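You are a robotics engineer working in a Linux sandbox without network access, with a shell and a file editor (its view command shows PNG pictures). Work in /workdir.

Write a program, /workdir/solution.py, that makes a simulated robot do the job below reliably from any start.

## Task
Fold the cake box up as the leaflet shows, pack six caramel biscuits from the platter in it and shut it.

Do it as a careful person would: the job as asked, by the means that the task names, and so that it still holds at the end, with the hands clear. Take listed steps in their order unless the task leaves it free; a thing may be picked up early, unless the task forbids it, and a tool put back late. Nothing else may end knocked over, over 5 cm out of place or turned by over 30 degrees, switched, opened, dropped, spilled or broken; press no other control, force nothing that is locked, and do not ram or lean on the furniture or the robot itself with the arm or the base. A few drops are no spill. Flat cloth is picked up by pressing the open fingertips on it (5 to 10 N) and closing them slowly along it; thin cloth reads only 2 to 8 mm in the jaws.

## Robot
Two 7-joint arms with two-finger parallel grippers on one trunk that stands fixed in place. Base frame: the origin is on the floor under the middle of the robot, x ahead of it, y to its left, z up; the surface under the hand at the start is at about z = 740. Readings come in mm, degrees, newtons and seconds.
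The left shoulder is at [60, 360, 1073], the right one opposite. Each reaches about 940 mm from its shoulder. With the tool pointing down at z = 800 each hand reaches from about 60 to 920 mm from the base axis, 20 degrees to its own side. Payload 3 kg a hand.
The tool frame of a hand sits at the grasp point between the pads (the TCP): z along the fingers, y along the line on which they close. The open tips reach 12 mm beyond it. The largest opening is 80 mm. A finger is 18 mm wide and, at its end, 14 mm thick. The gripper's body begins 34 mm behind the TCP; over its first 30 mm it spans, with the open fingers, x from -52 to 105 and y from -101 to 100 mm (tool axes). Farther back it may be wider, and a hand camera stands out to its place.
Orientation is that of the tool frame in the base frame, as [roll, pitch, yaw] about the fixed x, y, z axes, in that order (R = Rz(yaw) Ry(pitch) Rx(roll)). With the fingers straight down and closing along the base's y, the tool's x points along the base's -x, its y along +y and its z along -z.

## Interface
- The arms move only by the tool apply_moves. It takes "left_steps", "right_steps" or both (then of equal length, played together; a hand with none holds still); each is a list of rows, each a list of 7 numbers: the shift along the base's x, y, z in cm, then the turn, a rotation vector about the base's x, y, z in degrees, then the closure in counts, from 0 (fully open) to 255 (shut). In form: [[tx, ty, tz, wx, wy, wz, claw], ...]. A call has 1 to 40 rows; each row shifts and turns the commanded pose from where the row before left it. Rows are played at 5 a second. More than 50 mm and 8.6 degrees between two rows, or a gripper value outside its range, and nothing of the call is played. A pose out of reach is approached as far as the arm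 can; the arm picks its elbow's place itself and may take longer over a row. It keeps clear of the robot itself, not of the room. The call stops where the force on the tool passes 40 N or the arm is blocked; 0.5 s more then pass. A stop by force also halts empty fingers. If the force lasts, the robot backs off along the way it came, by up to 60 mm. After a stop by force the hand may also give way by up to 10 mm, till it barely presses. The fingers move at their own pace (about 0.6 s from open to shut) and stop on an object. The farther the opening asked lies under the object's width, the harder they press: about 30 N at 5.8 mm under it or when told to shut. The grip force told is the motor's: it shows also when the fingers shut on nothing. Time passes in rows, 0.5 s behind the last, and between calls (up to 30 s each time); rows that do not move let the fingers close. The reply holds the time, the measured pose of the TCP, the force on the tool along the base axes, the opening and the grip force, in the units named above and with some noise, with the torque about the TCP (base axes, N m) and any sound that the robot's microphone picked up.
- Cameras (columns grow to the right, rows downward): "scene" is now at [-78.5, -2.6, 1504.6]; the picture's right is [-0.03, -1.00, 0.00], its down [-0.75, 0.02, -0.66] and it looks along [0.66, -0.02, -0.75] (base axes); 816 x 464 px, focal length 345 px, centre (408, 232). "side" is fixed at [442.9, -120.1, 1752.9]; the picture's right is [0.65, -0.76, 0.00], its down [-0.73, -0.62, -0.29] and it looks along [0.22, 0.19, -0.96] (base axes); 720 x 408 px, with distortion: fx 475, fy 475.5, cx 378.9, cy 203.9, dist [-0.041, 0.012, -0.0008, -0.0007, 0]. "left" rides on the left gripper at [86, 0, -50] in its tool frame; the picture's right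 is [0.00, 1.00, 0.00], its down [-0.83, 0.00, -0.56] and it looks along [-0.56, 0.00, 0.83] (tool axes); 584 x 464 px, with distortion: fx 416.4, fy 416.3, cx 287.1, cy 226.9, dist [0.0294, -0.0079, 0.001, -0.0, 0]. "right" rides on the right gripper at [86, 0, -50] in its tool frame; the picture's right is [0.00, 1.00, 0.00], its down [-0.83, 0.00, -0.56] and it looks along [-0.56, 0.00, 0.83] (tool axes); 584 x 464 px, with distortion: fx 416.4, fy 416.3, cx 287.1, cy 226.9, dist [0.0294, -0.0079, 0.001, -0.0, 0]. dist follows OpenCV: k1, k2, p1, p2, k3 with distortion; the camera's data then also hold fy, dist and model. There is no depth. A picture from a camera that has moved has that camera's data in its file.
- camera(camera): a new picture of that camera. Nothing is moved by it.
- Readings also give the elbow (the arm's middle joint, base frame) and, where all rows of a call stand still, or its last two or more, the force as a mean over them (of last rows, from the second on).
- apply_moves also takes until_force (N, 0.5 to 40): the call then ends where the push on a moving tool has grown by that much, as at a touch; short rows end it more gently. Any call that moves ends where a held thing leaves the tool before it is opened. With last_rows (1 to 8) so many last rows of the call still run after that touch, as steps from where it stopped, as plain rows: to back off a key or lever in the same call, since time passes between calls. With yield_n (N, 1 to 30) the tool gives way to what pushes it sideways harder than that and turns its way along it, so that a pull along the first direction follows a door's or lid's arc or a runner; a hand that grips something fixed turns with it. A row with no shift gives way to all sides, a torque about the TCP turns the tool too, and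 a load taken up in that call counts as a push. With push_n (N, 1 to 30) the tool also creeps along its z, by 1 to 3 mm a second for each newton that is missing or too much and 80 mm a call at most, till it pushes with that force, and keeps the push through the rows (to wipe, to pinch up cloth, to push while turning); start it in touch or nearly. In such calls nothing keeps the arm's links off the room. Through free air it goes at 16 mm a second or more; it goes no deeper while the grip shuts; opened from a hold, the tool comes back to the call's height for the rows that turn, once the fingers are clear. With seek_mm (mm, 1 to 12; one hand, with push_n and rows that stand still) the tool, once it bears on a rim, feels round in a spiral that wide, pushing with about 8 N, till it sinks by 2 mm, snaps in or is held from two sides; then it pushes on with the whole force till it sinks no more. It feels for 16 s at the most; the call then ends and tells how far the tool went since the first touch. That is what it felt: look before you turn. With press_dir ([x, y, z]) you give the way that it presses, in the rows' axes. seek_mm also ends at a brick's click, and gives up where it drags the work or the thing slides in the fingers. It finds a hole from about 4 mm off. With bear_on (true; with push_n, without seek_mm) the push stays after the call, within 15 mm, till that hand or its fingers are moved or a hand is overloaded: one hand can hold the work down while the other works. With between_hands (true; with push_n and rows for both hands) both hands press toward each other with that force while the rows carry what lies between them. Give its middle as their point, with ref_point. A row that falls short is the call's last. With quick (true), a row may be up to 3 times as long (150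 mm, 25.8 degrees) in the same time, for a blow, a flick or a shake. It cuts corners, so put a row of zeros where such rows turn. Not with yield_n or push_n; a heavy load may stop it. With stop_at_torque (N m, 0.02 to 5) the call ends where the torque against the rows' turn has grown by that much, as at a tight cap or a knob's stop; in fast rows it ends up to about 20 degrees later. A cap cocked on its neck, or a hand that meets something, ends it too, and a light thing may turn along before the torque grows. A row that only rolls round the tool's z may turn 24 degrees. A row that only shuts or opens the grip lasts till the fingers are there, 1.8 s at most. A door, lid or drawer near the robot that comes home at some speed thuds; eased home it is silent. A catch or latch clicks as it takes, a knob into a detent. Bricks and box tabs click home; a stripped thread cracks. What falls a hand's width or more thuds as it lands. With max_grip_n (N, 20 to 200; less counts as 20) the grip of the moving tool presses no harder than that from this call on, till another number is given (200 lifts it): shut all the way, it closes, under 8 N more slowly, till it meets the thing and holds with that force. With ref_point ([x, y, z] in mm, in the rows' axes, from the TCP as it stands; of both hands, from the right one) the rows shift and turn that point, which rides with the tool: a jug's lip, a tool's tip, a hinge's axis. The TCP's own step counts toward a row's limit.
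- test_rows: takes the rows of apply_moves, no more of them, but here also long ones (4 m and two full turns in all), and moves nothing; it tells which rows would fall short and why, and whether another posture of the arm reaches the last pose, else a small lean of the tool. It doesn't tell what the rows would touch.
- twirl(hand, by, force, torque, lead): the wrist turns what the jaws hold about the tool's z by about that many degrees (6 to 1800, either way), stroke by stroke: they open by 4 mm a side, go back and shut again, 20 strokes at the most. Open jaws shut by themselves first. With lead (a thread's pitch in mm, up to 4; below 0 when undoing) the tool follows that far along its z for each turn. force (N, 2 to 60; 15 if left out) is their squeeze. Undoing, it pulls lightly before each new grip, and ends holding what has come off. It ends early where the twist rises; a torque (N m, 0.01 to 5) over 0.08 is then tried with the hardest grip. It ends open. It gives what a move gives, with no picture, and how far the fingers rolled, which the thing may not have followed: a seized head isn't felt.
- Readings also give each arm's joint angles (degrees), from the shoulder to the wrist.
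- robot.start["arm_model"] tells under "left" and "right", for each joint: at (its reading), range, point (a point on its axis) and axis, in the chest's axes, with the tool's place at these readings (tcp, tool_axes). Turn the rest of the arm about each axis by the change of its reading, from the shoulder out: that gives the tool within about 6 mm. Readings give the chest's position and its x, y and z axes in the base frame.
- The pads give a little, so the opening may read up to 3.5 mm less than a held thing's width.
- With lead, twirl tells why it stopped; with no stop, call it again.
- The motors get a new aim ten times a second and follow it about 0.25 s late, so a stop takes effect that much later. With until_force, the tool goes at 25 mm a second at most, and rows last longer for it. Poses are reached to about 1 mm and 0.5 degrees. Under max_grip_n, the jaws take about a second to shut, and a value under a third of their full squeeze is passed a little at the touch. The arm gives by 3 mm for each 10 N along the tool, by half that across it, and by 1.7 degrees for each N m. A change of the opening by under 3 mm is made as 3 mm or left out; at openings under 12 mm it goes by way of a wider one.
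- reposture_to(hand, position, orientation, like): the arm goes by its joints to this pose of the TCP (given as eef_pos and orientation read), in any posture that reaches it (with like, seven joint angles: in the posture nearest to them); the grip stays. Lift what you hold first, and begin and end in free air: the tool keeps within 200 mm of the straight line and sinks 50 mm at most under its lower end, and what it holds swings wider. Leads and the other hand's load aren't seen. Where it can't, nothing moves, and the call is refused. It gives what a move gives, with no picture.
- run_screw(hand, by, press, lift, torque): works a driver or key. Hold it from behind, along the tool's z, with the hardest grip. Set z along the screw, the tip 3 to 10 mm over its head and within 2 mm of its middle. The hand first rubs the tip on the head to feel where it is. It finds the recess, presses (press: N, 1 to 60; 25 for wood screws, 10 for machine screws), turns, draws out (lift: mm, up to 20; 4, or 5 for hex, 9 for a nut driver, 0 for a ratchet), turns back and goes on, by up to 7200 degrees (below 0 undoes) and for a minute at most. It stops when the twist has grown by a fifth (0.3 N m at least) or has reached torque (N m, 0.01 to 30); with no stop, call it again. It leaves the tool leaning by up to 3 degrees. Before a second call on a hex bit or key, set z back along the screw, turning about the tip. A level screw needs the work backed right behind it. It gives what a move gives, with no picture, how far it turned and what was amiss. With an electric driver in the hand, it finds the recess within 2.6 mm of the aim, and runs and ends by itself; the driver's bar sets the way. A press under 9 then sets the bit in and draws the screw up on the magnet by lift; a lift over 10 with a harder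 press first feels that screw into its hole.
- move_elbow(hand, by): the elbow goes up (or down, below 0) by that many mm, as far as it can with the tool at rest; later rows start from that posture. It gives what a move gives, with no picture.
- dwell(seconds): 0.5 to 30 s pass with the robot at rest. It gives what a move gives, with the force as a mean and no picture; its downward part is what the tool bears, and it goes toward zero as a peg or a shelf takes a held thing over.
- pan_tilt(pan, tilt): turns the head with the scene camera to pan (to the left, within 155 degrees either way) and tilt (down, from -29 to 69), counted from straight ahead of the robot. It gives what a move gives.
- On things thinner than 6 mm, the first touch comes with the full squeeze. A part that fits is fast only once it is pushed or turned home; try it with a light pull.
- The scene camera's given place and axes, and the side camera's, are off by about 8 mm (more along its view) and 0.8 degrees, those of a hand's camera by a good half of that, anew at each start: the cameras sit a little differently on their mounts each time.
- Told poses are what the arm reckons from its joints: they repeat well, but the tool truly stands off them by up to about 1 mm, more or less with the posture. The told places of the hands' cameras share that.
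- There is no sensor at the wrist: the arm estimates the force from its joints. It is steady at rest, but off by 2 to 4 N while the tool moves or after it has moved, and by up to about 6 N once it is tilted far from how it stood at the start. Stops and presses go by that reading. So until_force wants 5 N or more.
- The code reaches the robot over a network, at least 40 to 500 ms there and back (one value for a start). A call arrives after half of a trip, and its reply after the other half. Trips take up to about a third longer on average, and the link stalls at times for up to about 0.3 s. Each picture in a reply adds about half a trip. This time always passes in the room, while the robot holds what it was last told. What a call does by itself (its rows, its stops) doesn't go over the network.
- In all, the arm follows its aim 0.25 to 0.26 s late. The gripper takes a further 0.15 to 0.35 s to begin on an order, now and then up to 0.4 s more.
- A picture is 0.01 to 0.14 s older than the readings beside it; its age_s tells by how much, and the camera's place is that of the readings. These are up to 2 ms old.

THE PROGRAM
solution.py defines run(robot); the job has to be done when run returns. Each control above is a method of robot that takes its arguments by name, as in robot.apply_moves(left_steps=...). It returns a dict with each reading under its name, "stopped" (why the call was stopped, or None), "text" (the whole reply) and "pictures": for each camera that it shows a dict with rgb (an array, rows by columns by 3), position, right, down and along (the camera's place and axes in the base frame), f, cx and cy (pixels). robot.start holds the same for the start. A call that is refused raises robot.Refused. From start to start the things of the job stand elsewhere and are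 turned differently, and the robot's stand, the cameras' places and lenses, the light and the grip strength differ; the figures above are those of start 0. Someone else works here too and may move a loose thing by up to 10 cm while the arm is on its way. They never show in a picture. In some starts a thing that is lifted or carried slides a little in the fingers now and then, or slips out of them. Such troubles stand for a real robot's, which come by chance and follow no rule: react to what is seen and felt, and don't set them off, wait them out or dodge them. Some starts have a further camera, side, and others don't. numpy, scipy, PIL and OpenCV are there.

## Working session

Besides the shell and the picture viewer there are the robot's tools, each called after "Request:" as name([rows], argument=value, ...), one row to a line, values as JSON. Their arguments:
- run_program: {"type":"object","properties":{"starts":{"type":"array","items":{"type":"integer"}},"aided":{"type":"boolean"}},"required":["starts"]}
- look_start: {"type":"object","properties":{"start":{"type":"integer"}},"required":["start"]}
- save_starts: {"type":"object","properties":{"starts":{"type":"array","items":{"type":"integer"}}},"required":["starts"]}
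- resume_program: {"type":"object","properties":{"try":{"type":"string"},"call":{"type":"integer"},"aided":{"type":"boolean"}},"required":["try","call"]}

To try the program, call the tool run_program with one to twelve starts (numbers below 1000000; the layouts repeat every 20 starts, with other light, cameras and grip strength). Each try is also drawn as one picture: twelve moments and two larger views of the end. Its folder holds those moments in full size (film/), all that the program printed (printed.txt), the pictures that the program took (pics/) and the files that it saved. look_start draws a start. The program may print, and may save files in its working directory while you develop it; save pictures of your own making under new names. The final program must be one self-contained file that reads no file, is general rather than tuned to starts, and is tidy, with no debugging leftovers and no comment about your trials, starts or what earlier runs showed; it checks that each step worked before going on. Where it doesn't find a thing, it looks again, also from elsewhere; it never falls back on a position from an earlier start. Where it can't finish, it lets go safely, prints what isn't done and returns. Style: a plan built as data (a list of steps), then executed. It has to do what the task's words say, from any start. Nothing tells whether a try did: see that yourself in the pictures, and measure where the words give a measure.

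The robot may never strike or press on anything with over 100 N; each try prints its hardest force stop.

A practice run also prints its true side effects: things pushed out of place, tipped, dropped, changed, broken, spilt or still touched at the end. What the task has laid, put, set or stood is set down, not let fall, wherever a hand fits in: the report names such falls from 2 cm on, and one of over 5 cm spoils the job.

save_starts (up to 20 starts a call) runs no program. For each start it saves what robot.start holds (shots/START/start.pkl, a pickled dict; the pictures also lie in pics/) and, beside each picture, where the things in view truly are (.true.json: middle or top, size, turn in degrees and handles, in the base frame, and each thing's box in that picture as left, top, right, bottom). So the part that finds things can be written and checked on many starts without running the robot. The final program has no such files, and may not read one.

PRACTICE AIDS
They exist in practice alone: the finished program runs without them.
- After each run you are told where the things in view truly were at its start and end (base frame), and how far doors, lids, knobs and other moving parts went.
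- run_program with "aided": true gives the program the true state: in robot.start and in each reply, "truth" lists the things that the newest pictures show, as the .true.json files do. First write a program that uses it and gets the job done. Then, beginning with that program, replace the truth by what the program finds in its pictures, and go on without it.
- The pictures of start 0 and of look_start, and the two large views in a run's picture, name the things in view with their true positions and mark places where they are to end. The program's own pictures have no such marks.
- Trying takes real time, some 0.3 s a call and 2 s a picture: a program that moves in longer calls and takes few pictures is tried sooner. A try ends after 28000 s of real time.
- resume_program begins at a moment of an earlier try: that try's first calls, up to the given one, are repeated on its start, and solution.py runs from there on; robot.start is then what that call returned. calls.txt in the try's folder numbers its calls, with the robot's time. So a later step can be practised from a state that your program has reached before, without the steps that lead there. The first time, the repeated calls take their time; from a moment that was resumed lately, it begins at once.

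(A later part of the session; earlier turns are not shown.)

```bash
cd /workdir; ls; wc -l src/*; cat src/1_geometry.py src/2_arms.py
```

```text
dev
pics
runs
shots
solution.py
src
start0
v
  136 src/1_geometry.py
  245 src/2_arms.py
  111 src/3a_blank.py
  327 src/3b_vision.py
  390 src/4_steps.py
  127 src/5_plan.py
 1336 total
"""Fold a cake box from its flat blank, pack six biscuits in it and shut it.

Lengths are in mm, angles in degrees and forces in N. Hand poses are given in
the box's frame: its origin lies on the table under the middle of the base,
+Y points to the lid and +Z up. "Near" parts lie at -X, "far" parts at +X.

A crease keeps only some 55 % of its greatest bend, so whatever has to stand
by itself is folded far over. The tuck flap is left springy on purpose: it
bears on the front wall and so holds the lid down.
"""
import itertools
import math
from collections import namedtuple

import cv2
import numpy as np
from scipy.linalg import block_diag
from scipy.ndimage import map_coordinates
from scipy.spatial.transform import Rotation

HANDS = ("left", "right")
OUTWARD = {"left": 1, "right": -1}
NEAR, FAR = -1, 1
FRONT, BACK = -1, 1
TABLE = 740.0
EX, EY, EZ = np.eye(3)


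class Trouble(Exception):
    """A step went wrong: the hands back off and the step may be tried again."""


# --------------------------------------------------------------------------
# Geometry
# --------------------------------------------------------------------------

TIP = 12.0          # the fingertips reach this far beyond the TCP
FINGER_HALF = 9.0   # half a finger's width
FINGER = 14.5       # a fingertip's thickness

Pose = namedtuple("Pose", "point axes opening")


def sin(angle):
    return math.sin(math.radians(angle))


def cos(angle):
    return math.cos(math.radians(angle))


def bearing(vector):
    return math.degrees(math.atan2(vector[1], vector[0]))


def vec(*values):
    return np.array(values, float)


def unit(vector):
    return vector / np.linalg.norm(vector, axis=-1, keepdims=True)


def turn(rotation_vector):
    return Rotation.from_rotvec(rotation_vector, degrees=True).as_matrix()


def turn_between(old, new):
    return Rotation.from_matrix(new @ old.T).as_rotvec(degrees=True)


def ramp(value, span, outputs):
    return float(np.interp(value, span, outputs))


class Place(namedtuple("Place", "x y yaw")):
    """A frame that lies on the table."""

    @property
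    def origin(self):
        return vec(self.x, self.y, TABLE)

    @property
    def axes(self):
        return turn(self.yaw * EZ)

    def world(self, points):
        return self.origin + np.asarray(points, float) @ self.axes.T

    def local(self, points):
        return (points - self.origin) @ self.axes

    def world_pose(self, pose):
        return Pose(self.world(pose.point), self.axes @ pose.axes, pose.opening)

    def local_pose(self, pose):
        return Pose(self.local(pose.point), self.axes.T @ pose.axes, pose.opening)

    def toward(self, other, share):
        return Place(*(vec(*self) + share * (vec(*other) - vec(*self))))


def aim(spin, *leans):
    """Tool axes: fingers down, the camera at bearing 180 + spin, then leant.

    Each lean is a level vector: the hand leans that way by its length."""
    axes = turn(spin * EZ) @ np.diag([-1.0, 1.0, -1.0])
    for lean in leans:
        axes = turn(np.cross(EZ, lean)) @ axes
    return axes


def tip_corners(axes, opening):
    """The corners of the fingertips, from the middle between them."""
    return np.array([[x, sign * (opening / 2 + y), 0] for x in (-FINGER_HALF, FINGER_HALF)
                     for sign in (-1, 1) for y in (0, FINGER)]) @ axes.T


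def at(point, axes, opening=0.0, spot=(0, 0)):
    """The pose that puts a spot (tool x, y) of the fingertips' plane on a point."""
    return Pose(vec(*point) - axes @ vec(*spot, TIP), axes, opening)


def standing(x, y, z, axes, opening=0.0):
    """The pose over x, y whose lowest fingertip corner is at height z."""
    return at((x, y, z - tip_corners(axes, opening)[:, 2].min()), axes, opening)


def shift(pose, by=0.0, opening=None):
    return Pose(pose.point + by, pose.axes, pose.opening if opening is None else opening)


def raised(pose, height):
    return shift(pose, max(0.0, height - pose.point[2]) * EZ)


# --------------------------------------------------------------------------
# The arms
# --------------------------------------------------------------------------

def angle_about(axis, old, new):
    """The turns about an axis that take vectors to others."""
    along = (old @ axis) * (new @ axis)
    return np.degrees(np.arctan2(np.cross(old, new) @ axis, (old * new).sum(-1) - along))


def two_turns(outer, inner, old, new, branch):
    """The turns about two square axes that take vectors to others (NaN if none)."""
    a, b = (new @ outer)[..., None], (old @ inner)[..., None]
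    rest = (new * new).sum(-1, keepdims=True) - a * a - b * b
    middle = a * outer + b * inner + branch * np.sqrt(np.where(rest > 0, rest, np.nan)) * np.cross(outer, inner)
    return angle_about(outer, middle, new), angle_about(inner, old, middle)


class Arm:
    """Kinematics of one arm, used to choose where its elbow goes."""

    def __init__(self, start, hand):
        model = start["arm_model"][hand]
        chest = np.array(start["chest axes"]).T
        self.outward = OUTWARD[hand]
        self.zero, self.range = vec(*model["at"]), np.array(model["range"], float)
        self.points = np.array(model["point"]) @ chest.T + start["chest position"]
        self.axes = unit(np.array(model["axis"]) @ chest.T)
        self.tcp = chest @ model["tcp"] + start["chest position"]
        self.tool = chest @ np.array(model["tool_axes"]).T
        self.shoulder = self.points[0]

    def spin(self, joint, angles):
        return Rotation.from_rotvec(np.nan_to_num(angles)[:, None] * self.axes[joint], degrees=True)

    def postures(self, pose):
        """Joint readings that reach a pose, and how far out each has its elbow."""
        shoulder, elbow, wrist, flange = self.points[[0, 3, 4, 6]]
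        axes = self.axes
        roll = np.arange(*self.range[6], 1.0) - self.zero[6]
        tool = Rotation.from_matrix(pose.axes @ self.tool.T)
        hand = tool * self.spin(6, -roll)
        reach = pose.point + tool.apply(flange - self.tcp) + hand.apply(wrist - flange) - shoulder
        fore, upper = wrist - elbow, shoulder - elbow
        cosine = (fore @ fore + upper @ upper - (reach * reach).sum(1)) / (2 * math.sqrt((fore @ fore) * (upper @ upper)))
        bent = angle_about(axes[3], fore, upper)
        bend = bent - np.sign(bent) * np.degrees(np.arccos(np.where(np.abs(cosine) < 1, cosine, np.nan)))
        to_shoulder = self.spin(3, -bend).apply(upper) - fore
        line = unit(reach)
        left = unit(np.cross(EZ, line))
        found, swivels = [], []
        for wrist_branch in (-1, 1):
            q5, q6 = two_turns(axes[4], axes[5], hand.inv().apply(-reach), to_shoulder, wrist_branch)
            arm = hand * (self.spin(3, bend) * self.spin(4, q5) * self.spin(5, q6)).inv()
            out = arm.apply(-upper)
            swivel = np.arctan2(self.outward * (out * left).sum(1), (out * np.cross(line, left)).sum(1))
            for shoulder_branch in (-1, 1):
                q1, q2 = two_turns(axes[0], axes[1], axes[2], arm.apply(axes[2]), shoulder_branch)
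                rest = (self.spin(0, q1) * self.spin(1, q2)).inv() * arm
                q3 = angle_about(axes[2], axes[3], rest.apply(axes[3]))
                found.append(np.column_stack([q1, q2, q3, bend, q5, q6, roll]) + self.zero)
                swivels.append(np.degrees(swivel))
        low, high = self.range.T
        joints = (np.vstack(found) - low) % 360 + low
        valid = (joints < high).all(1)
        return joints[valid], np.concatenate(swivels)[valid]

    def posture(self, pose, elbow):
        """An easy posture for a pose, with the elbow about so many degrees out."""
        joints, swivels = self.postures(pose)
        if not len(joints):
            raise Trouble("a pose is out of reach")
        room = np.minimum(joints - self.range[:, 0], self.range[:, 1] - joints)
        cost = (np.abs(swivels - elbow) + 2 * np.maximum(0, 18 - room).sum(1)
                + 0.1 * np.abs(joints[:, [2, 4]]).sum(1) + 30 * (joints[:, 1] < 0))
        return joints[cost.argmin()]


class Hands:
    """Moves both hands through poses that are given in `frame`."""

    CRUISE = 165.0

    def __init__(self, robot):
        self.robot = robot
        self.readings = robot.start
        self.arms = {hand: Arm(robot.start, hand) for hand in HANDS}
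        self.frame = Place(0.0, 0.0, 0.0)
        self.aims = {hand: self.measured(hand, min(80.0, self.width(hand))) for hand in HANDS}
        self.clicks = 0
        self.last_flown = "right"

    def width(self, hand):
        return self.readings[hand + "_width"]

    def force(self, hand):
        return vec(*self.readings[hand + "_contact_force"])

    def holds(self, hand):
        return self.readings[hand + "_gripper_force"] > 2 and self.width(hand) > 1.5

    def measured(self, hand, opening):
        axes = Rotation.from_euler("xyz", self.readings[hand + "_orientation"], degrees=True).as_matrix()
        return Pose(vec(*self.readings[hand + "_eef_pos"]), axes, opening)

    def here(self, hand):
        return self.frame.local_pose(self.aims[hand])

    def call(self, control, **arguments):
        try:
            self.readings = getattr(self.robot, control)(**arguments)
        except self.robot.Refused as refusal:
            raise Trouble(f"a move was refused: {refusal}") from refusal
        self.clicks += self.readings["text"].count("click")
        if self.readings["stopped"]:
            self.give_up_aims(HANDS, f"a move was stopped: {self.readings['stopped']}")

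    def give_up_aims(self, hands, why):
        for hand in hands:
            self.aims[hand] = self.measured(hand, self.aims[hand].opening)
        raise Trouble(why)

    def go(self, pace=40.0, rest=0, grip=None, touch=None, **paths):
        """Move hands together, each to a pose or along a list of them.

        A row is at most `pace` long; `rest` rows without motion follow."""
        paths = {hand: [path] if isinstance(path, Pose) else path for hand, path in paths.items()}
        aims = dict(self.aims)
        rows = {hand: [] for hand in paths}
        for index in range(max(map(len, paths.values()))):
            goals = {hand: self.frame.world_pose(path[min(index, len(path) - 1)]) for hand, path in paths.items()}
            moves = {hand: (goal.point - aims[hand].point, turn_between(aims[hand].axes, goal.axes))
                     for hand, goal in goals.items()}
            count = max(1, *(math.ceil(max(np.linalg.norm(way) / pace, np.linalg.norm(twist) / 8.0))
                             for way, twist in moves.values()))
            for hand, (way, twist) in moves.items():
                for opening in np.linspace(aims[hand].opening, goals[hand].opening, count + 1)[1:]:
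                    rows[hand].append(vec(*(way / count / 10), *(twist / count), 255 * (1 - opening / 80)).tolist())
            aims.update(goals)
        for steps in rows.values():
            steps += [[0.0] * 6 + steps[-1][6:]] * rest
        options = {name: value for name, value in (("max_grip_n", grip), ("until_force", touch)) if value}
        for hand in paths:
            self.aims[hand] = shift(self.aims[hand], opening=aims[hand].opening)
        for first in range(0, max(map(len, rows.values())), 40):
            self.call("apply_moves", **{hand + "_steps": steps[first:first + 40] for hand, steps in rows.items()}, **options)
        self.aims = aims
        for hand in paths:
            miss = np.linalg.norm(self.measured(hand, 0).point - aims[hand].point)
            if miss > 5 + 0.6 * np.linalg.norm(self.force(hand)):
                self.give_up_aims([hand], f"the {hand} hand fell short by {miss:.0f} mm")

    def wait(self, seconds):
        if seconds:
            self.call("dwell", seconds=seconds)

    def fly(self, hand, pose, elbow=25.0):
        """Rise, then go by the joints to the cruising height over a pose."""
        if self.here(hand).point[2] < self.CRUISE - 10:
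            self.go(**{hand: raised(self.here(hand), self.CRUISE)})
        goal = self.frame.world_pose(raised(pose, self.CRUISE))
        if np.linalg.norm([goal.point - self.aims[hand].point, turn_between(self.aims[hand].axes, goal.axes)]) > 4:
            self.call("reposture_to", hand=hand, position=goal.point.tolist(),
                      orientation=Rotation.from_matrix(goal.axes).as_euler("xyz", degrees=True).tolist(),
                      like=self.arms[hand].posture(goal, elbow).tolist())
            self.aims[hand], self.last_flown = self.measured(hand, self.aims[hand].opening), hand
        if abs(self.aims[hand].opening - pose.opening) > 1:
            self.jaws(hand, pose.opening)

    def pose_both(self, poses):
        """Fly both hands to poses of the room, first the one that went in last; else the other way round."""
        first, second = sorted(HANDS, key=lambda hand: hand != self.last_flown)
        try:
            self.fly(first, self.frame.local_pose(poses[first]))
        except Trouble as trouble:
            print(f"the {first} hand has to wait: {trouble}")
            first, second = second, first
            self.fly(first, self.frame.local_pose(poses[first]))
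        self.fly(second, self.frame.local_pose(poses[second]))

    def park(self):
        self.pose_both({hand: Pose(vec(450, 40 + 500 * side, TABLE + 260), aim(0), 80.0) for hand, side in OUTWARD.items()})

    def reach(self, hand, pose):
        self.fly(hand, pose)
        self.go(**{hand: pose})

    def jaws(self, hand, opening, grip=None):
        self.go(rest=3, grip=grip, **{hand: shift(self.here(hand), opening=opening)})

    def feel(self, hand, pose):
        """Come down slowly to a pose; a touch just short of it counts as being there."""
        try:
            self.go(pace=2.4, touch=7, **{hand: pose})
        except Trouble:
            if np.linalg.norm(self.here(hand).point - pose.point) > 7:
                raise

    def pressing(self, hand, pose, depth):
        """An aim so far under a pose on the card that the hand bears on it without creeping."""
        home = unit((self.frame.local(self.arms[hand].shoulder) - pose.point) * [1, 1, 0])
        return shift(pose, depth * (home / 3 - EZ))

    def press(self, hand, pose, force):
        """Bear on the card at a pose with about the given force."""
        unloaded, depth = self.force(hand)[2], force / 3
        for _ in range(4):
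            self.go(pace=4, rest=1, **{hand: self.pressing(hand, pose, depth)})
            lack = force - (self.force(hand)[2] - unloaded)
            if abs(lack) < 2.5:
                return
            depth += np.clip(lack / 2.4, -3, 5)
        if lack > force / 2:
            raise Trouble("the card was not felt under the hand")

    def carry(self, hands, places, pace=15.0):
        """Take the frame through some places, and these hands along with it."""
        held = {hand: self.here(hand) for hand in hands}
        self.go(pace=pace, **{hand: [self.frame.local_pose(place.world_pose(pose)) for place in places]
                              for hand, pose in held.items()})
        self.frame = places[-1]

    def back_off(self):
        """Set down and let go what is held, draw the fingers out along themselves and lift both hands."""
        for hand in sorted(HANDS, key=self.holds):
            if self.here(hand).point[2] < self.CRUISE - 10:
                for move in (self.set_down, self.release, self.withdraw):
                    try:
                        move(hand)
                    except Trouble as trouble:
                        print(f"while backing off: {trouble}")

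    def set_down(self, hand):
        if self.holds(hand) and self.width(hand) > 30:
            self.feel(hand, shift(self.here(hand), (TIP + 6 - self.here(hand).point[2]) * EZ))

    def release(self, hand):
        if self.holds(hand):
            self.jaws(hand, min(80, self.width(hand) + 10))

    def withdraw(self, hand):
        out = shift(self.here(hand), -60 * self.here(hand).axes[:, 2])
        self.go(pace=15, grip=200, **{hand: [out, raised(out, self.CRUISE)]})
```

```bash
cd /workdir; cat src/3a_blank.py src/3b_vision.py
```

```text
# --------------------------------------------------------------------------
# The blank
# --------------------------------------------------------------------------

CARD = 3.0          # thickness
HINGE = CARD / 2    # height of the creases while the blank lies flat
SIDE = 89.4         # X of the side walls' creases
WALL = 94.6         # Y of the front and back walls' creases
HEIGHT = 51.0       # of the lid's crease once the back wall stands
LID = 177.4         # the lid's length
LID_SIDE = 84.5     # X of the wings' creases
LID_END = 321.5     # Y of the tuck flap's crease in the flat blank
PLATTER = 8.0       # height of the platter's top
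BISCUIT = 44.5      # a biscuit's width
BISCUIT_RIM = 17.0  # height of its upper rim

# A panel is convex. It points `out` from its parent, and its crease lies `crease` mm out that way.
Panel = namedtuple("Panel", "parent out crease outline")


def cut_panels():
    def strip(half, first, last, last_half=None):
        return vec((-half, first), (half, first), (last_half or half, last), (-(last_half or half), last))

    panels = {
        "base": Panel(None, EY, 0, strip(SIDE, -WALL, WALL)),
        "front wall": Panel("base", -EY, WALL, strip(90, -WALL, -143.4)),
        "wall top": Panel("front wall", -EY, 143.4, strip(86, -143.4, -150.4)),
        "inner wall": Panel("wall top", -EY, 150.4, strip(86, -150.4, -196.9, 83)),
        "back wall": Panel("base", EY, WALL, strip(88.5, WALL, LID_END - LID)),
        "lid": Panel("back wall", EY, LID_END - LID, strip(85.5, LID_END - LID, LID_END)),
        "tuck flap": Panel("lid", EY, LID_END, strip(79.3, LID_END, 361.9, 67.9)),
    }
    wall = vec((SIDE, -91), (137.3, -91), (137.3, 91), (SIDE, 91))
    wing = vec((LID_SIDE, 149.5), (98, 154.5), (108, 165), (117, 178.5), (124.8, 194), (124.8, 299.2), (LID_SIDE, 314.6))
    for side, name in ((NEAR, "near"), (FAR, "far")):
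        panels[name + " side"] = Panel("base", side * EX, SIDE, wall * (side, 1))
        panels[name + " wing"] = Panel("lid", side * EX, LID_SIDE, wing * (side, 1))
        panels[name + " tab"] = Panel("inner wall", -EY, 196.9, strip(17, -196.9, -199.8) + (side * 49, 0))
        for end, ear, tip in ((FRONT, " front ear", 150.9), (BACK, " back ear", 146.6)):
            outline = vec((91.5, 91), (135.5, 91), (135.5, tip - 20), (125.5, tip), (91.5, tip))
            panels[name + ear] = Panel(name + " side", end * EY, 91, outline * (side, end))
    return panels


def survey_panels(panels, spacing=6.0):
    """The planes that bound each panel, and points on its rim (panel, place, way along, way out)."""
    faces, rim = [], []
    for index, panel in enumerate(panels.values()):
        corners = np.column_stack([panel.outline, np.full(len(panel.outline), HINGE)])
        planes = [(*EZ, CARD), (*-EZ, 0)]
        for first, last in zip(corners, np.roll(corners, -1, 0)):
            along, count = unit(last - first), max(1, round(np.linalg.norm(last - first) / spacing))
            out = np.cross(along, EZ) * np.sign(np.cross(along, EZ) @ (first - corners.mean(0)))
            planes.append((*out, out @ first))
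            rim += [(index, *(first + (last - first) * (step + 0.5) / count), *along, *out) for step in range(count)]
        faces.append((planes * 2)[:9])
    return np.array(faces), np.array(rim)


def in_tray(points):
    return (np.abs(points) < (SIDE, WALL)).all(-1)


class Box:
    """The panels of the box, at some place and with their creases at some angles."""

    PANELS = cut_panels()
    NAMES = list(PANELS)
    CREASES = [name for name in NAMES[1:] if not name.endswith("tab")]
    faces, rim = survey_panels(PANELS)
    owners = rim[:, 0].astype(int)
    hinges = np.array([panel.out * panel.crease + HINGE * EZ for panel in PANELS.values()])
    axles = np.array([np.cross(panel.out, EZ) for panel in PANELS.values()])

    def __init__(self, place, folds):
        self.place, self.folds = Place(*place), dict(folds)
        self.axes = turn(self.axles * vec(*(folds.get(name, 0) for name in self.NAMES))[:, None])
        self.origins = self.hinges - np.einsum("pij,pj->pi", self.axes, self.hinges)
        self.axes[0], self.origins[0] = self.place.axes, self.place.origin
        for index, name in enumerate(self.NAMES[1:], 1):
            parent = self.NAMES.index(self.PANELS[name].parent)
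            self.origins[index] = self.origins[parent] + self.axes[parent] @ self.origins[index]
            self.axes[index] = self.axes[parent] @ self.axes[index]
        self.points = self.origins[self.owners] + self.turned(self.rim[:, 1:4])

    @property
    def gape(self):
        return 180 - self.folds["back wall"] - self.folds["lid"]

    def turned(self, vectors):
        return np.einsum("nij,nj->ni", self.axes[self.owners], vectors)

    def depth(self, eye, points):
        """How far beyond each point its ray from the eye first meets the card (inf if never)."""
        normals = np.einsum("pij,pkj->pki", self.axes, self.faces[..., :3])
        room = self.faces[..., 3] - np.einsum("pki,pi->pk", normals, eye - self.origins)
        closing = (normals @ unit(points - eye).T + 1e-9).astype(np.float32)
        length = room[..., None].astype(np.float32) / closing
        enter, leave = np.where(closing < 0, length, 0).max(1), np.where(closing > 0, length, np.inf).min(1)
        return np.where(enter < leave, enter, np.inf).min(0) - np.linalg.norm(points - eye, axis=1)

    def edges(self, eye):
        """The panels' rims as the eye sees them: points, outward ways, and the gap to what lies behind."""
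        out = unit(np.cross(self.turned(self.rim[:, 4:7]), self.points - eye))
        out *= np.sign((out * self.turned(self.rim[:, 7:])).sum(1))[:, None]
        normals = self.axes[self.owners, :, 2]
        points = self.points + normals * (CARD / 2 * np.sign((normals * out).sum(1)))[:, None]
        return points, out, np.minimum(self.depth(eye, points + 0.7 * out), self.depth(eye, points + 4 * out))


# --------------------------------------------------------------------------
# Seeing
# --------------------------------------------------------------------------

CAMERAS = (*HANDS, "scene")


class Shot:
    """A picture. Its layers are looked up at points of the room, and are NaN where it shows nothing."""

    def __init__(self, picture, camera, opening=None, blue=None):
        self.camera = camera
        self.told_eye = vec(*picture["position"])
        self.told_axes = np.column_stack([picture[name] for name in ("right", "down", "along")])
        self.focal, self.centre = vec(picture["f"], picture.get("fy", picture["f"])), vec(picture["cx"], picture["cy"])
        self.lens = picture.get("dist", np.zeros(5))
        self.mount(np.zeros(6))
        logs = np.log(cv2.GaussianBlur(np.asarray(picture["rgb"], np.float32), (0, 0), 0.8) + 5)
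        if opening is not None:
            rows, columns = np.indices(logs.shape[:2])
            logs[(rows > self.centre[1] + 112) & (np.abs(columns - self.centre[0]) > 2.1 * opening - 18)] = np.nan
        warmth = logs[..., 0] - logs[..., 2]
        self.blue = np.nanpercentile(warmth, 4) if blue is None else blue
        self.light, self.warmth = logs[..., :2].mean(2), warmth - self.blue      # warmth: 0 on the table, 0.8 on card
        self.pale = self.light + 0.6 * np.minimum(self.warmth, 0.55)
        self.card = np.clip((self.warmth - 0.65) / 0.15, -1, 1)

    def mount(self, error):
        """Allow for the camera's sitting off its told place, by a shift and a turn in its own axes."""
        self.eye, self.axes = self.told_eye + self.told_axes @ error[:3], self.told_axes @ turn(error[3:])

    def pixel_size(self, points):
        return np.abs((points - self.eye) @ self.axes[:, 2]) / self.focal[0]

    def pixels(self, points):
        x, y, z = np.moveaxis((points - self.eye) @ self.axes, -1, 0)
        x, y = (np.clip(value / np.maximum(z, 1), -2, 2) for value in (x, y))
        (k1, k2, p1, p2, k3), r2 = self.lens, x * x + y * y
        gain = 1 + r2 * (k1 + r2 * (k2 + r2 * k3)) + 2 * (p1 * y + p2 * x)
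        return np.stack([x * gain + p2 * r2, y * gain + p1 * r2], -1) * self.focal + self.centre

    def look(self, layer, points):
        columns, rows = np.moveaxis(self.pixels(points), -1, 0)
        return map_coordinates(layer, [rows, columns], order=1, cval=np.nan)

    def across(self, layer, points, out, offsets):
        """A layer's profiles across edges, at offsets given in pixels."""
        steps = out * self.pixel_size(points)[:, None]
        return self.look(layer, points[:, None] + steps[:, None] * np.asarray(offsets, float)[:, None])


def table_grid(centre, half, step, height=0.0):
    span = np.arange(-half, half + 0.01, step)
    return vec(*centre[:2], TABLE + height) + span[:, None, None] * EX + span[None, :, None] * EY


def search_box(shots, box, reach, yaws):
    """The box's likeliest place within reach: card inside its outline, and none outside."""
    step, half = 5.0, 450
    plans = [np.nan_to_num(shot.look(shot.card, table_grid(box.place, half + reach, step))).astype(np.float32)
             for shot in shots]
    best = (-np.inf, None)
    for yaw in box.place.yaw + yaws:
        score, turned = 0, Box(box.place._replace(yaw=yaw), box.folds)
        for shot, plan in zip(shots, plans):
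            points, out, gap = turned.edges(shot.eye)
            stencil = np.zeros((round(2 * half / step) + 1,) * 2, np.float32)
            for offset in (-14, -6, 6, 14):
                rays = (points + offset * out)[np.isinf(gap)] - shot.eye
                cells = shot.eye + rays * (TABLE - shot.eye[2]) / np.minimum(rays[:, 2:], -1) - box.place.origin
                cells = np.round((cells[:, :2] + half) / step).astype(int)
                np.add.at(stencil, tuple(cells[((cells >= 0) & (cells < len(stencil))).all(1)].T), -np.sign(offset))
            score = score + cv2.matchTemplate(plan, stencil, cv2.TM_CCORR)
        if score.max() > best[0]:
            x, y = step * vec(*np.unravel_index(score.argmax(), score.shape)) - reach + box.place[:2]
            best = (score.max(), Box((x, y, yaw), box.folds))
    return best[1]


def match_outline(shot, box, reach):
    """Where the box's outline really runs: for each of its points in view, how many pixels farther out."""
    points, out, gap = box.edges(shot.eye)
    offsets = np.arange(-reach - 2, reach + 2.1, 0.5)
    profiles = shot.across(shot.warmth, points, out, offsets)
    seen = np.flatnonzero(np.isinf(gap) & np.isfinite(profiles).all(1))
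    profiles = np.minimum(profiles[seen], 0.95)
    falls = (profiles[:, :-8] - profiles[:, 8:]) * (profiles[:, :-8] > 0.6)
    peak = falls.max(1, keepdims=True, initial=0)
    near_peak = np.abs(np.arange(falls.shape[1]) - falls.argmax(1)[:, None]) <= 4
    weights = np.maximum(0, falls - 0.7 * peak) * near_peak + 1e-9
    found = np.where(peak[:, 0] > 0.15, weights @ offsets[4:-4] / weights.sum(1), np.nan)
    return seen, points[seen], out[seen], found


def fit_box(shots, box, mounts, loose=(), calibrate=False):
    """Refine the box's place, some of its folds and, on request, the cameras' mounts.

    Also tells what share of its outline was found where it belongs."""
    def unpack(values):
        if calibrate:
            mounts.update(zip(CAMERAS, values[-18:].reshape(3, 6)))
        for shot in shots:
            shot.mount(mounts[shot.camera])
        return Box(values[:3], {**box.folds, **dict(zip(loose, values[3:]))})

    def misfit(values):
        points = unpack(values).points
        return np.concatenate([((points[seen] + lift - shot.eye) @ shot.axes * planes).sum(1)
                               for shot, (seen, lift, planes) in zip(shots, matches)])

    prior = vec(*box.place, *(box.folds[name] for name in loose), *[0] * 18 * calibrate)
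    spread = vec(30, 30, 10, *[5] * len(loose), *[6, 6, 6, 0.6, 0.6, 0.6] * 3 * calibrate)
    values = prior.copy()
    for reach in (16, 10, 5, 3):
        now, matches = unpack(values), []
        for shot in shots:
            seen, points, out, found = match_outline(shot, now, reach)
            size = shot.pixel_size(points)
            rays = unit(points + out * (found * size)[:, None] - shot.eye)
            planes = (out - rays * (rays * out).sum(1)[:, None]) / size[:, None] @ shot.axes
            matches.append([part[np.isfinite(found)] for part in (seen, points - now.points[seen], planes)])
        errors = misfit(values)
        slopes = np.column_stack([(misfit(values + 0.01 * nudge) - errors) / 0.01 for nudge in np.eye(len(values))])
        change = np.zeros(len(values))
        for _ in range(6):
            weights = 0.25 / (1 + ((errors + slopes @ change) / (reach / 3)) ** 2)
            change = -np.linalg.solve(slopes.T * weights @ slopes + np.diag(spread ** -2),
                                      slopes.T * weights @ errors + (values - prior) / spread ** 2)
        values = values + change
    box = unpack(values)
    found = np.concatenate([match_outline(shot, box, 4)[3] for shot in shots])
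    return box, (np.abs(found) < 2).sum() / max(len(found), 60)


def support(shots, box):
    """How well the pictures bear out the edges that the box would show."""
    total = 0.0
    for shot in shots:
        points, out, gap = box.edges(shot.eye)
        shown = gap > 5
        inside, outside = shot.across(shot.card, points[shown], out[shown], (-4, 3)).T
        contrast = np.ptp(shot.across(shot.light, points[shown], out[shown], (-3, -1.5, 0, 1.5)), axis=1)
        edge = np.where(np.isinf(gap[shown]), (1 - outside) / 2, np.minimum(1, contrast / 0.3))
        total += np.where(inside > -0.5, edge - 0.5, -1)[np.isfinite(inside + outside + contrast)].sum()
    return total


def scan_fold(shots, box, name):
    """The box with one crease at another angle, if the pictures clearly bear that out better."""
    others = [Box(box.place, {**box.folds, name: angle}) for angle in np.arange(0, 121, 2.0)]
    return max([box, *others], key=lambda other: support(shots, other) + 6 * (other is box))


CIRCLE = np.array([(cos(angle), sin(angle), 0) for angle in range(0, 360, 10)])


def rim_score(inner, outer, warmth):
    """How much rings (first axis) look like a biscuit's rim: paler inside than out, and creamy in the middle."""
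    return np.nan_to_num(np.clip((inner - outer) / 0.3, -1, 1)).mean(0) * (np.abs(warmth - 0.7) < 0.35).mean(0)


def find_biscuits(shot, centre, reach, bottom, least=0.68):
    """The middles of the pale discs that lie flat at some height, the clearest first."""
    step, margin = 1.5, 21
    grid = table_grid(centre, reach + margin * step, step, bottom + BISCUIT_RIM)
    pale, warmth, size = shot.look(shot.pale, grid), shot.look(shot.warmth, grid), len(grid) - 2 * margin

    def ring(layer, radius):
        corners = margin + np.round(radius / step * CIRCLE).astype(int)
        return np.array([layer[row:row + size, column:column + size] for row, column, _ in corners])

    score = cv2.GaussianBlur(rim_score(ring(pale, 19), ring(pale, 25), ring(warmth, 12)), (0, 0), 1)
    peaks = (score == cv2.dilate(score, np.ones((35, 35)))) & (score > least)
    return grid[margin:-margin, margin:-margin][peaks][np.argsort(-score[peaks])]


def fit_biscuit(shot, guess):
    """A biscuit about there that may lie tilted: its score, its middle and its tilt as a rotation vector."""
    def judge(poses, slack):
        axes = turn(poses[:, 3:] @ (EX, EY))
        out = np.einsum("nij,kj->kni", axes, CIRCLE)
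        away = np.clip(4 * (out * unit(poses[:, :3] - shot.eye)).sum(-1, keepdims=True), -1, 1)
        rim = poses[:, :3] + axes[..., 2] * RIM_HALF * away
        inner, outer = (shot.look(shot.pale, rim + (RIM_RADIUS + by) * out) for by in (-slack, slack))
        return rim_score(inner, outer, shot.look(shot.warmth, rim + 12 * out)) - np.linalg.norm(poses[:, 3:], axis=1) / 1000

    tilts = [(0, 0)] + [tilt * way[:2] for tilt in (20, 40, 60) for way in CIRCLE[::4]]
    poses = np.array([(*point, *tilt) for point in table_grid(guess, 12, 3, guess[2] - TABLE).reshape(-1, 3) for tilt in tilts])
    pose = poses[judge(poses, 3.5).argmax()]
    moves = np.array(list(itertools.product((0, -1, 1), repeat=5)), float) @ block_diag(
        [EX, EY, 3 * unit(guess - shot.eye)], 4 * np.eye(2))
    for stride, slack in ((2, 3), (1, 2), (0.5, 1.2), (0.25, 0.8)):
        for _ in range(5):
            poses = pose + stride * moves
            pose = poses[judge(poses, max(slack, 1.5 * shot.pixel_size(guess))).argmax()]
    tilt = pose[3:] @ (EX, EY)
    return judge(pose[None], 3)[0], pose[:3] - RIM_UP * turn(tilt)[:, 2], tilt


RIM_HALF, RIM_RADIUS, RIM_UP = 2.0, 22.0, 6.0


def find_table_edge(shots):
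    """A frame on the line where the blue top begins, ahead of the robot; its X points across the table."""
    xs, ys, found = np.arange(280, 540, 0.5), np.arange(-400, 800, 10.0), []
    for shot in shots:
        warmth = shot.look(shot.warmth, TABLE * EZ + xs[:, None] * EX + ys[:, None, None] * EY)
        falls = np.nan_to_num((warmth[:, :-8] - warmth[:, 8:]) * (warmth[:, 8:] < 0.2))
        found += [(xs[row.argmax() + 4], y) for row, y in zip(falls, ys) if row.max() > 0.2]
    x, y = np.reshape(found, (-1, 2)).T
    lines = [np.abs(x - x0 - slope * (y - y0)) < 2 for x0, y0 in found for slope in np.linspace(-0.1, 0.1, 41)]
    on_line = max(lines, key=np.sum, default=[])
    if np.sum(on_line) < 25:
        raise Trouble("the table's edge was not found")
    slope, offset = np.polyfit(y[on_line], x[on_line], 1)
    return Place(offset, 0.0, -bearing((1, slope)))


class Eyes:
    """Keeps track of the table's edge, the box and the biscuits."""

    def __init__(self, robot, hands):
        self.robot, self.hands = robot, hands
        self.mounts = {camera: np.zeros(6) for camera in CAMERAS}
        self.blues = {}
        self.table = self.box = None
        self.packed = np.zeros((0, 2))

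    def shot(self, camera, close_up=False):
        """A new picture. A close-up may show no table, so it keeps the colours of the one before."""
        picture = self.robot.camera(camera=camera)["pictures"][camera]
        opening = self.hands.width(camera) if camera in HANDS else None
        shot = Shot(picture, camera, opening, self.blues[camera] if close_up else None)
        shot.mount(self.mounts[camera])
        self.blues[camera] = shot.blue
        return shot

    def settle_on(self, box):
        self.box, self.hands.frame = box, box.place

    def seek(self):
        """Look for the box all over the table, with the arms out of the way."""
        folds = self.box.folds if self.box else dict.fromkeys(Box.NAMES, 0.0)
        self.hands.park()
        for pan in (None, 0, 25, -25):
            if pan is not None:
                self.hands.call("pan_tilt", pan=pan, tilt=45)
            shots = [self.shot("scene")]
            box = search_box(shots, Box((600, 100, 0), folds), 400, np.arange(-180, 180, 4.0))
            box, share = fit_box(shots, box, self.mounts)
            if share > 0.45:
                self.settle_on(box)
                return shots[0]
        raise Trouble("the box was not found")

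    def face_box(self):
        """Pictures of the box from the left and from the right."""
        place = self.hands.frame
        centre = place.world((0, ramp(abs(place.yaw), [30, 90], [60, 170]), 220))
        self.hands.pose_both({hand: Pose(centre + 205 * side * EY, aim(-90 * side), 80.0) for hand, side in OUTWARD.items()})
        return [self.shot(hand) for hand in HANDS]

    def calibrate(self):
        """Find the flat blank and the table's edge, and from several views how the cameras really sit."""
        shots = [self.seek()]
        middle = vec(420, self.box.place.world((0, 75, 0))[1], TABLE + 230)
        self.hands.pose_both({hand: Pose(middle + 175 * side * EY, aim(0), 80.0) for hand, side in OUTWARD.items()})
        shots += [self.shot(hand) for hand in HANDS] + self.face_box()
        box = search_box(shots[1:], self.box, 60, np.arange(-6, 7, 2.0))
        box, share = fit_box(shots, box, self.mounts, calibrate=True)
        if share < 0.8:
            self.mounts = {camera: np.zeros(6) for camera in CAMERAS}
            raise Trouble("the views of the blank do not agree")
        self.table = find_table_edge(shots[1:])
        self.settle_on(box)

    def survey(self, expected=(), watched=()):
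        """Measure the box anew. Some creases are expected at new angles; the watched ones may be at any."""
        shots = self.face_box()
        box = search_box(shots, Box(self.hands.frame, {**self.box.folds, **dict(expected)}), 120, np.arange(-21, 22, 3.0))
        for names in (watched, Box.CREASES):
            box = fit_box(shots, box, self.mounts)[0]
            for name in names:
                box = scan_fold(shots, box, name)
            box, share = fit_box(shots, box, self.mounts, [name for name in Box.CREASES if box.folds[name] or name == "back wall"])
            if share > 0.8:
                break
        if share < 0.55:
            raise Trouble("the box is not where it was left")
        self.settle_on(box)
        found = box.place.local(find_biscuits(shots[1], box.place, 110, CARD))[:, :2]
        self.packed = found[in_tray(found)]

    def confirm(self, cameras):
        """See that nobody has moved the box while the hands were on their way."""
        shots = [self.shot(camera, close_up=True) for camera in cameras]
        other = fit_box(shots, search_box(shots, self.box, 120, np.arange(-21, 22, 3.0)), self.mounts)[0]
        moved = np.abs(other.points - self.box.points).max() > 8
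        if moved and support(shots, other) > support(shots, self.box) + 15:
            self.hands.frame = other.place
            raise Trouble("the box has been moved")

    def loose_biscuits(self):
        """Where biscuits lie outside the tray; if none is seen, the table is looked over from elsewhere."""
        place = self.box.place
        for y in (None, -480, -300, -120):
            if y is not None:
                self.hands.fly("right", place.local_pose(Pose(vec(self.table.x + 130, y, TABLE + 260), aim(0), 80.0)))
            for camera in ("scene",) if y is None else ("scene", "right"):
                found = place.local(find_biscuits(self.shot(camera), (self.table.x + 250, -150), 400, PLATTER))[:, :2]
                if not in_tray(found).all():
                    return found[~in_tray(found)]
        raise Trouble("no further biscuit was found")

    def biscuit_below(self, guess):
        """From the right hand's camera just over a biscuit: its middle, the height it lies at, and its neighbours."""
        place, shot = self.box.place, self.shot("right", close_up=True)
        centre = place.world((*guess, 0))
        around = centre + 30 * np.array([(cos(angle), sin(angle), 0) for angle in range(0, 360, 10)])
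        on_table = np.mean(shot.look(shot.warmth, around) < 0.35) > 0.5
        bottom = CARD if in_tray(guess) else 0 if on_table else PLATTER
        found = sorted(place.local(find_biscuits(shot, centre, 110, bottom))[:, :2], key=lambda point: math.dist(point, guess))
        if not found or math.dist(found[0], guess) > 40:
            raise Trouble("the biscuit is not where it was seen")
        return found[0], bottom, np.reshape(found[1:], (-1, 2))
```

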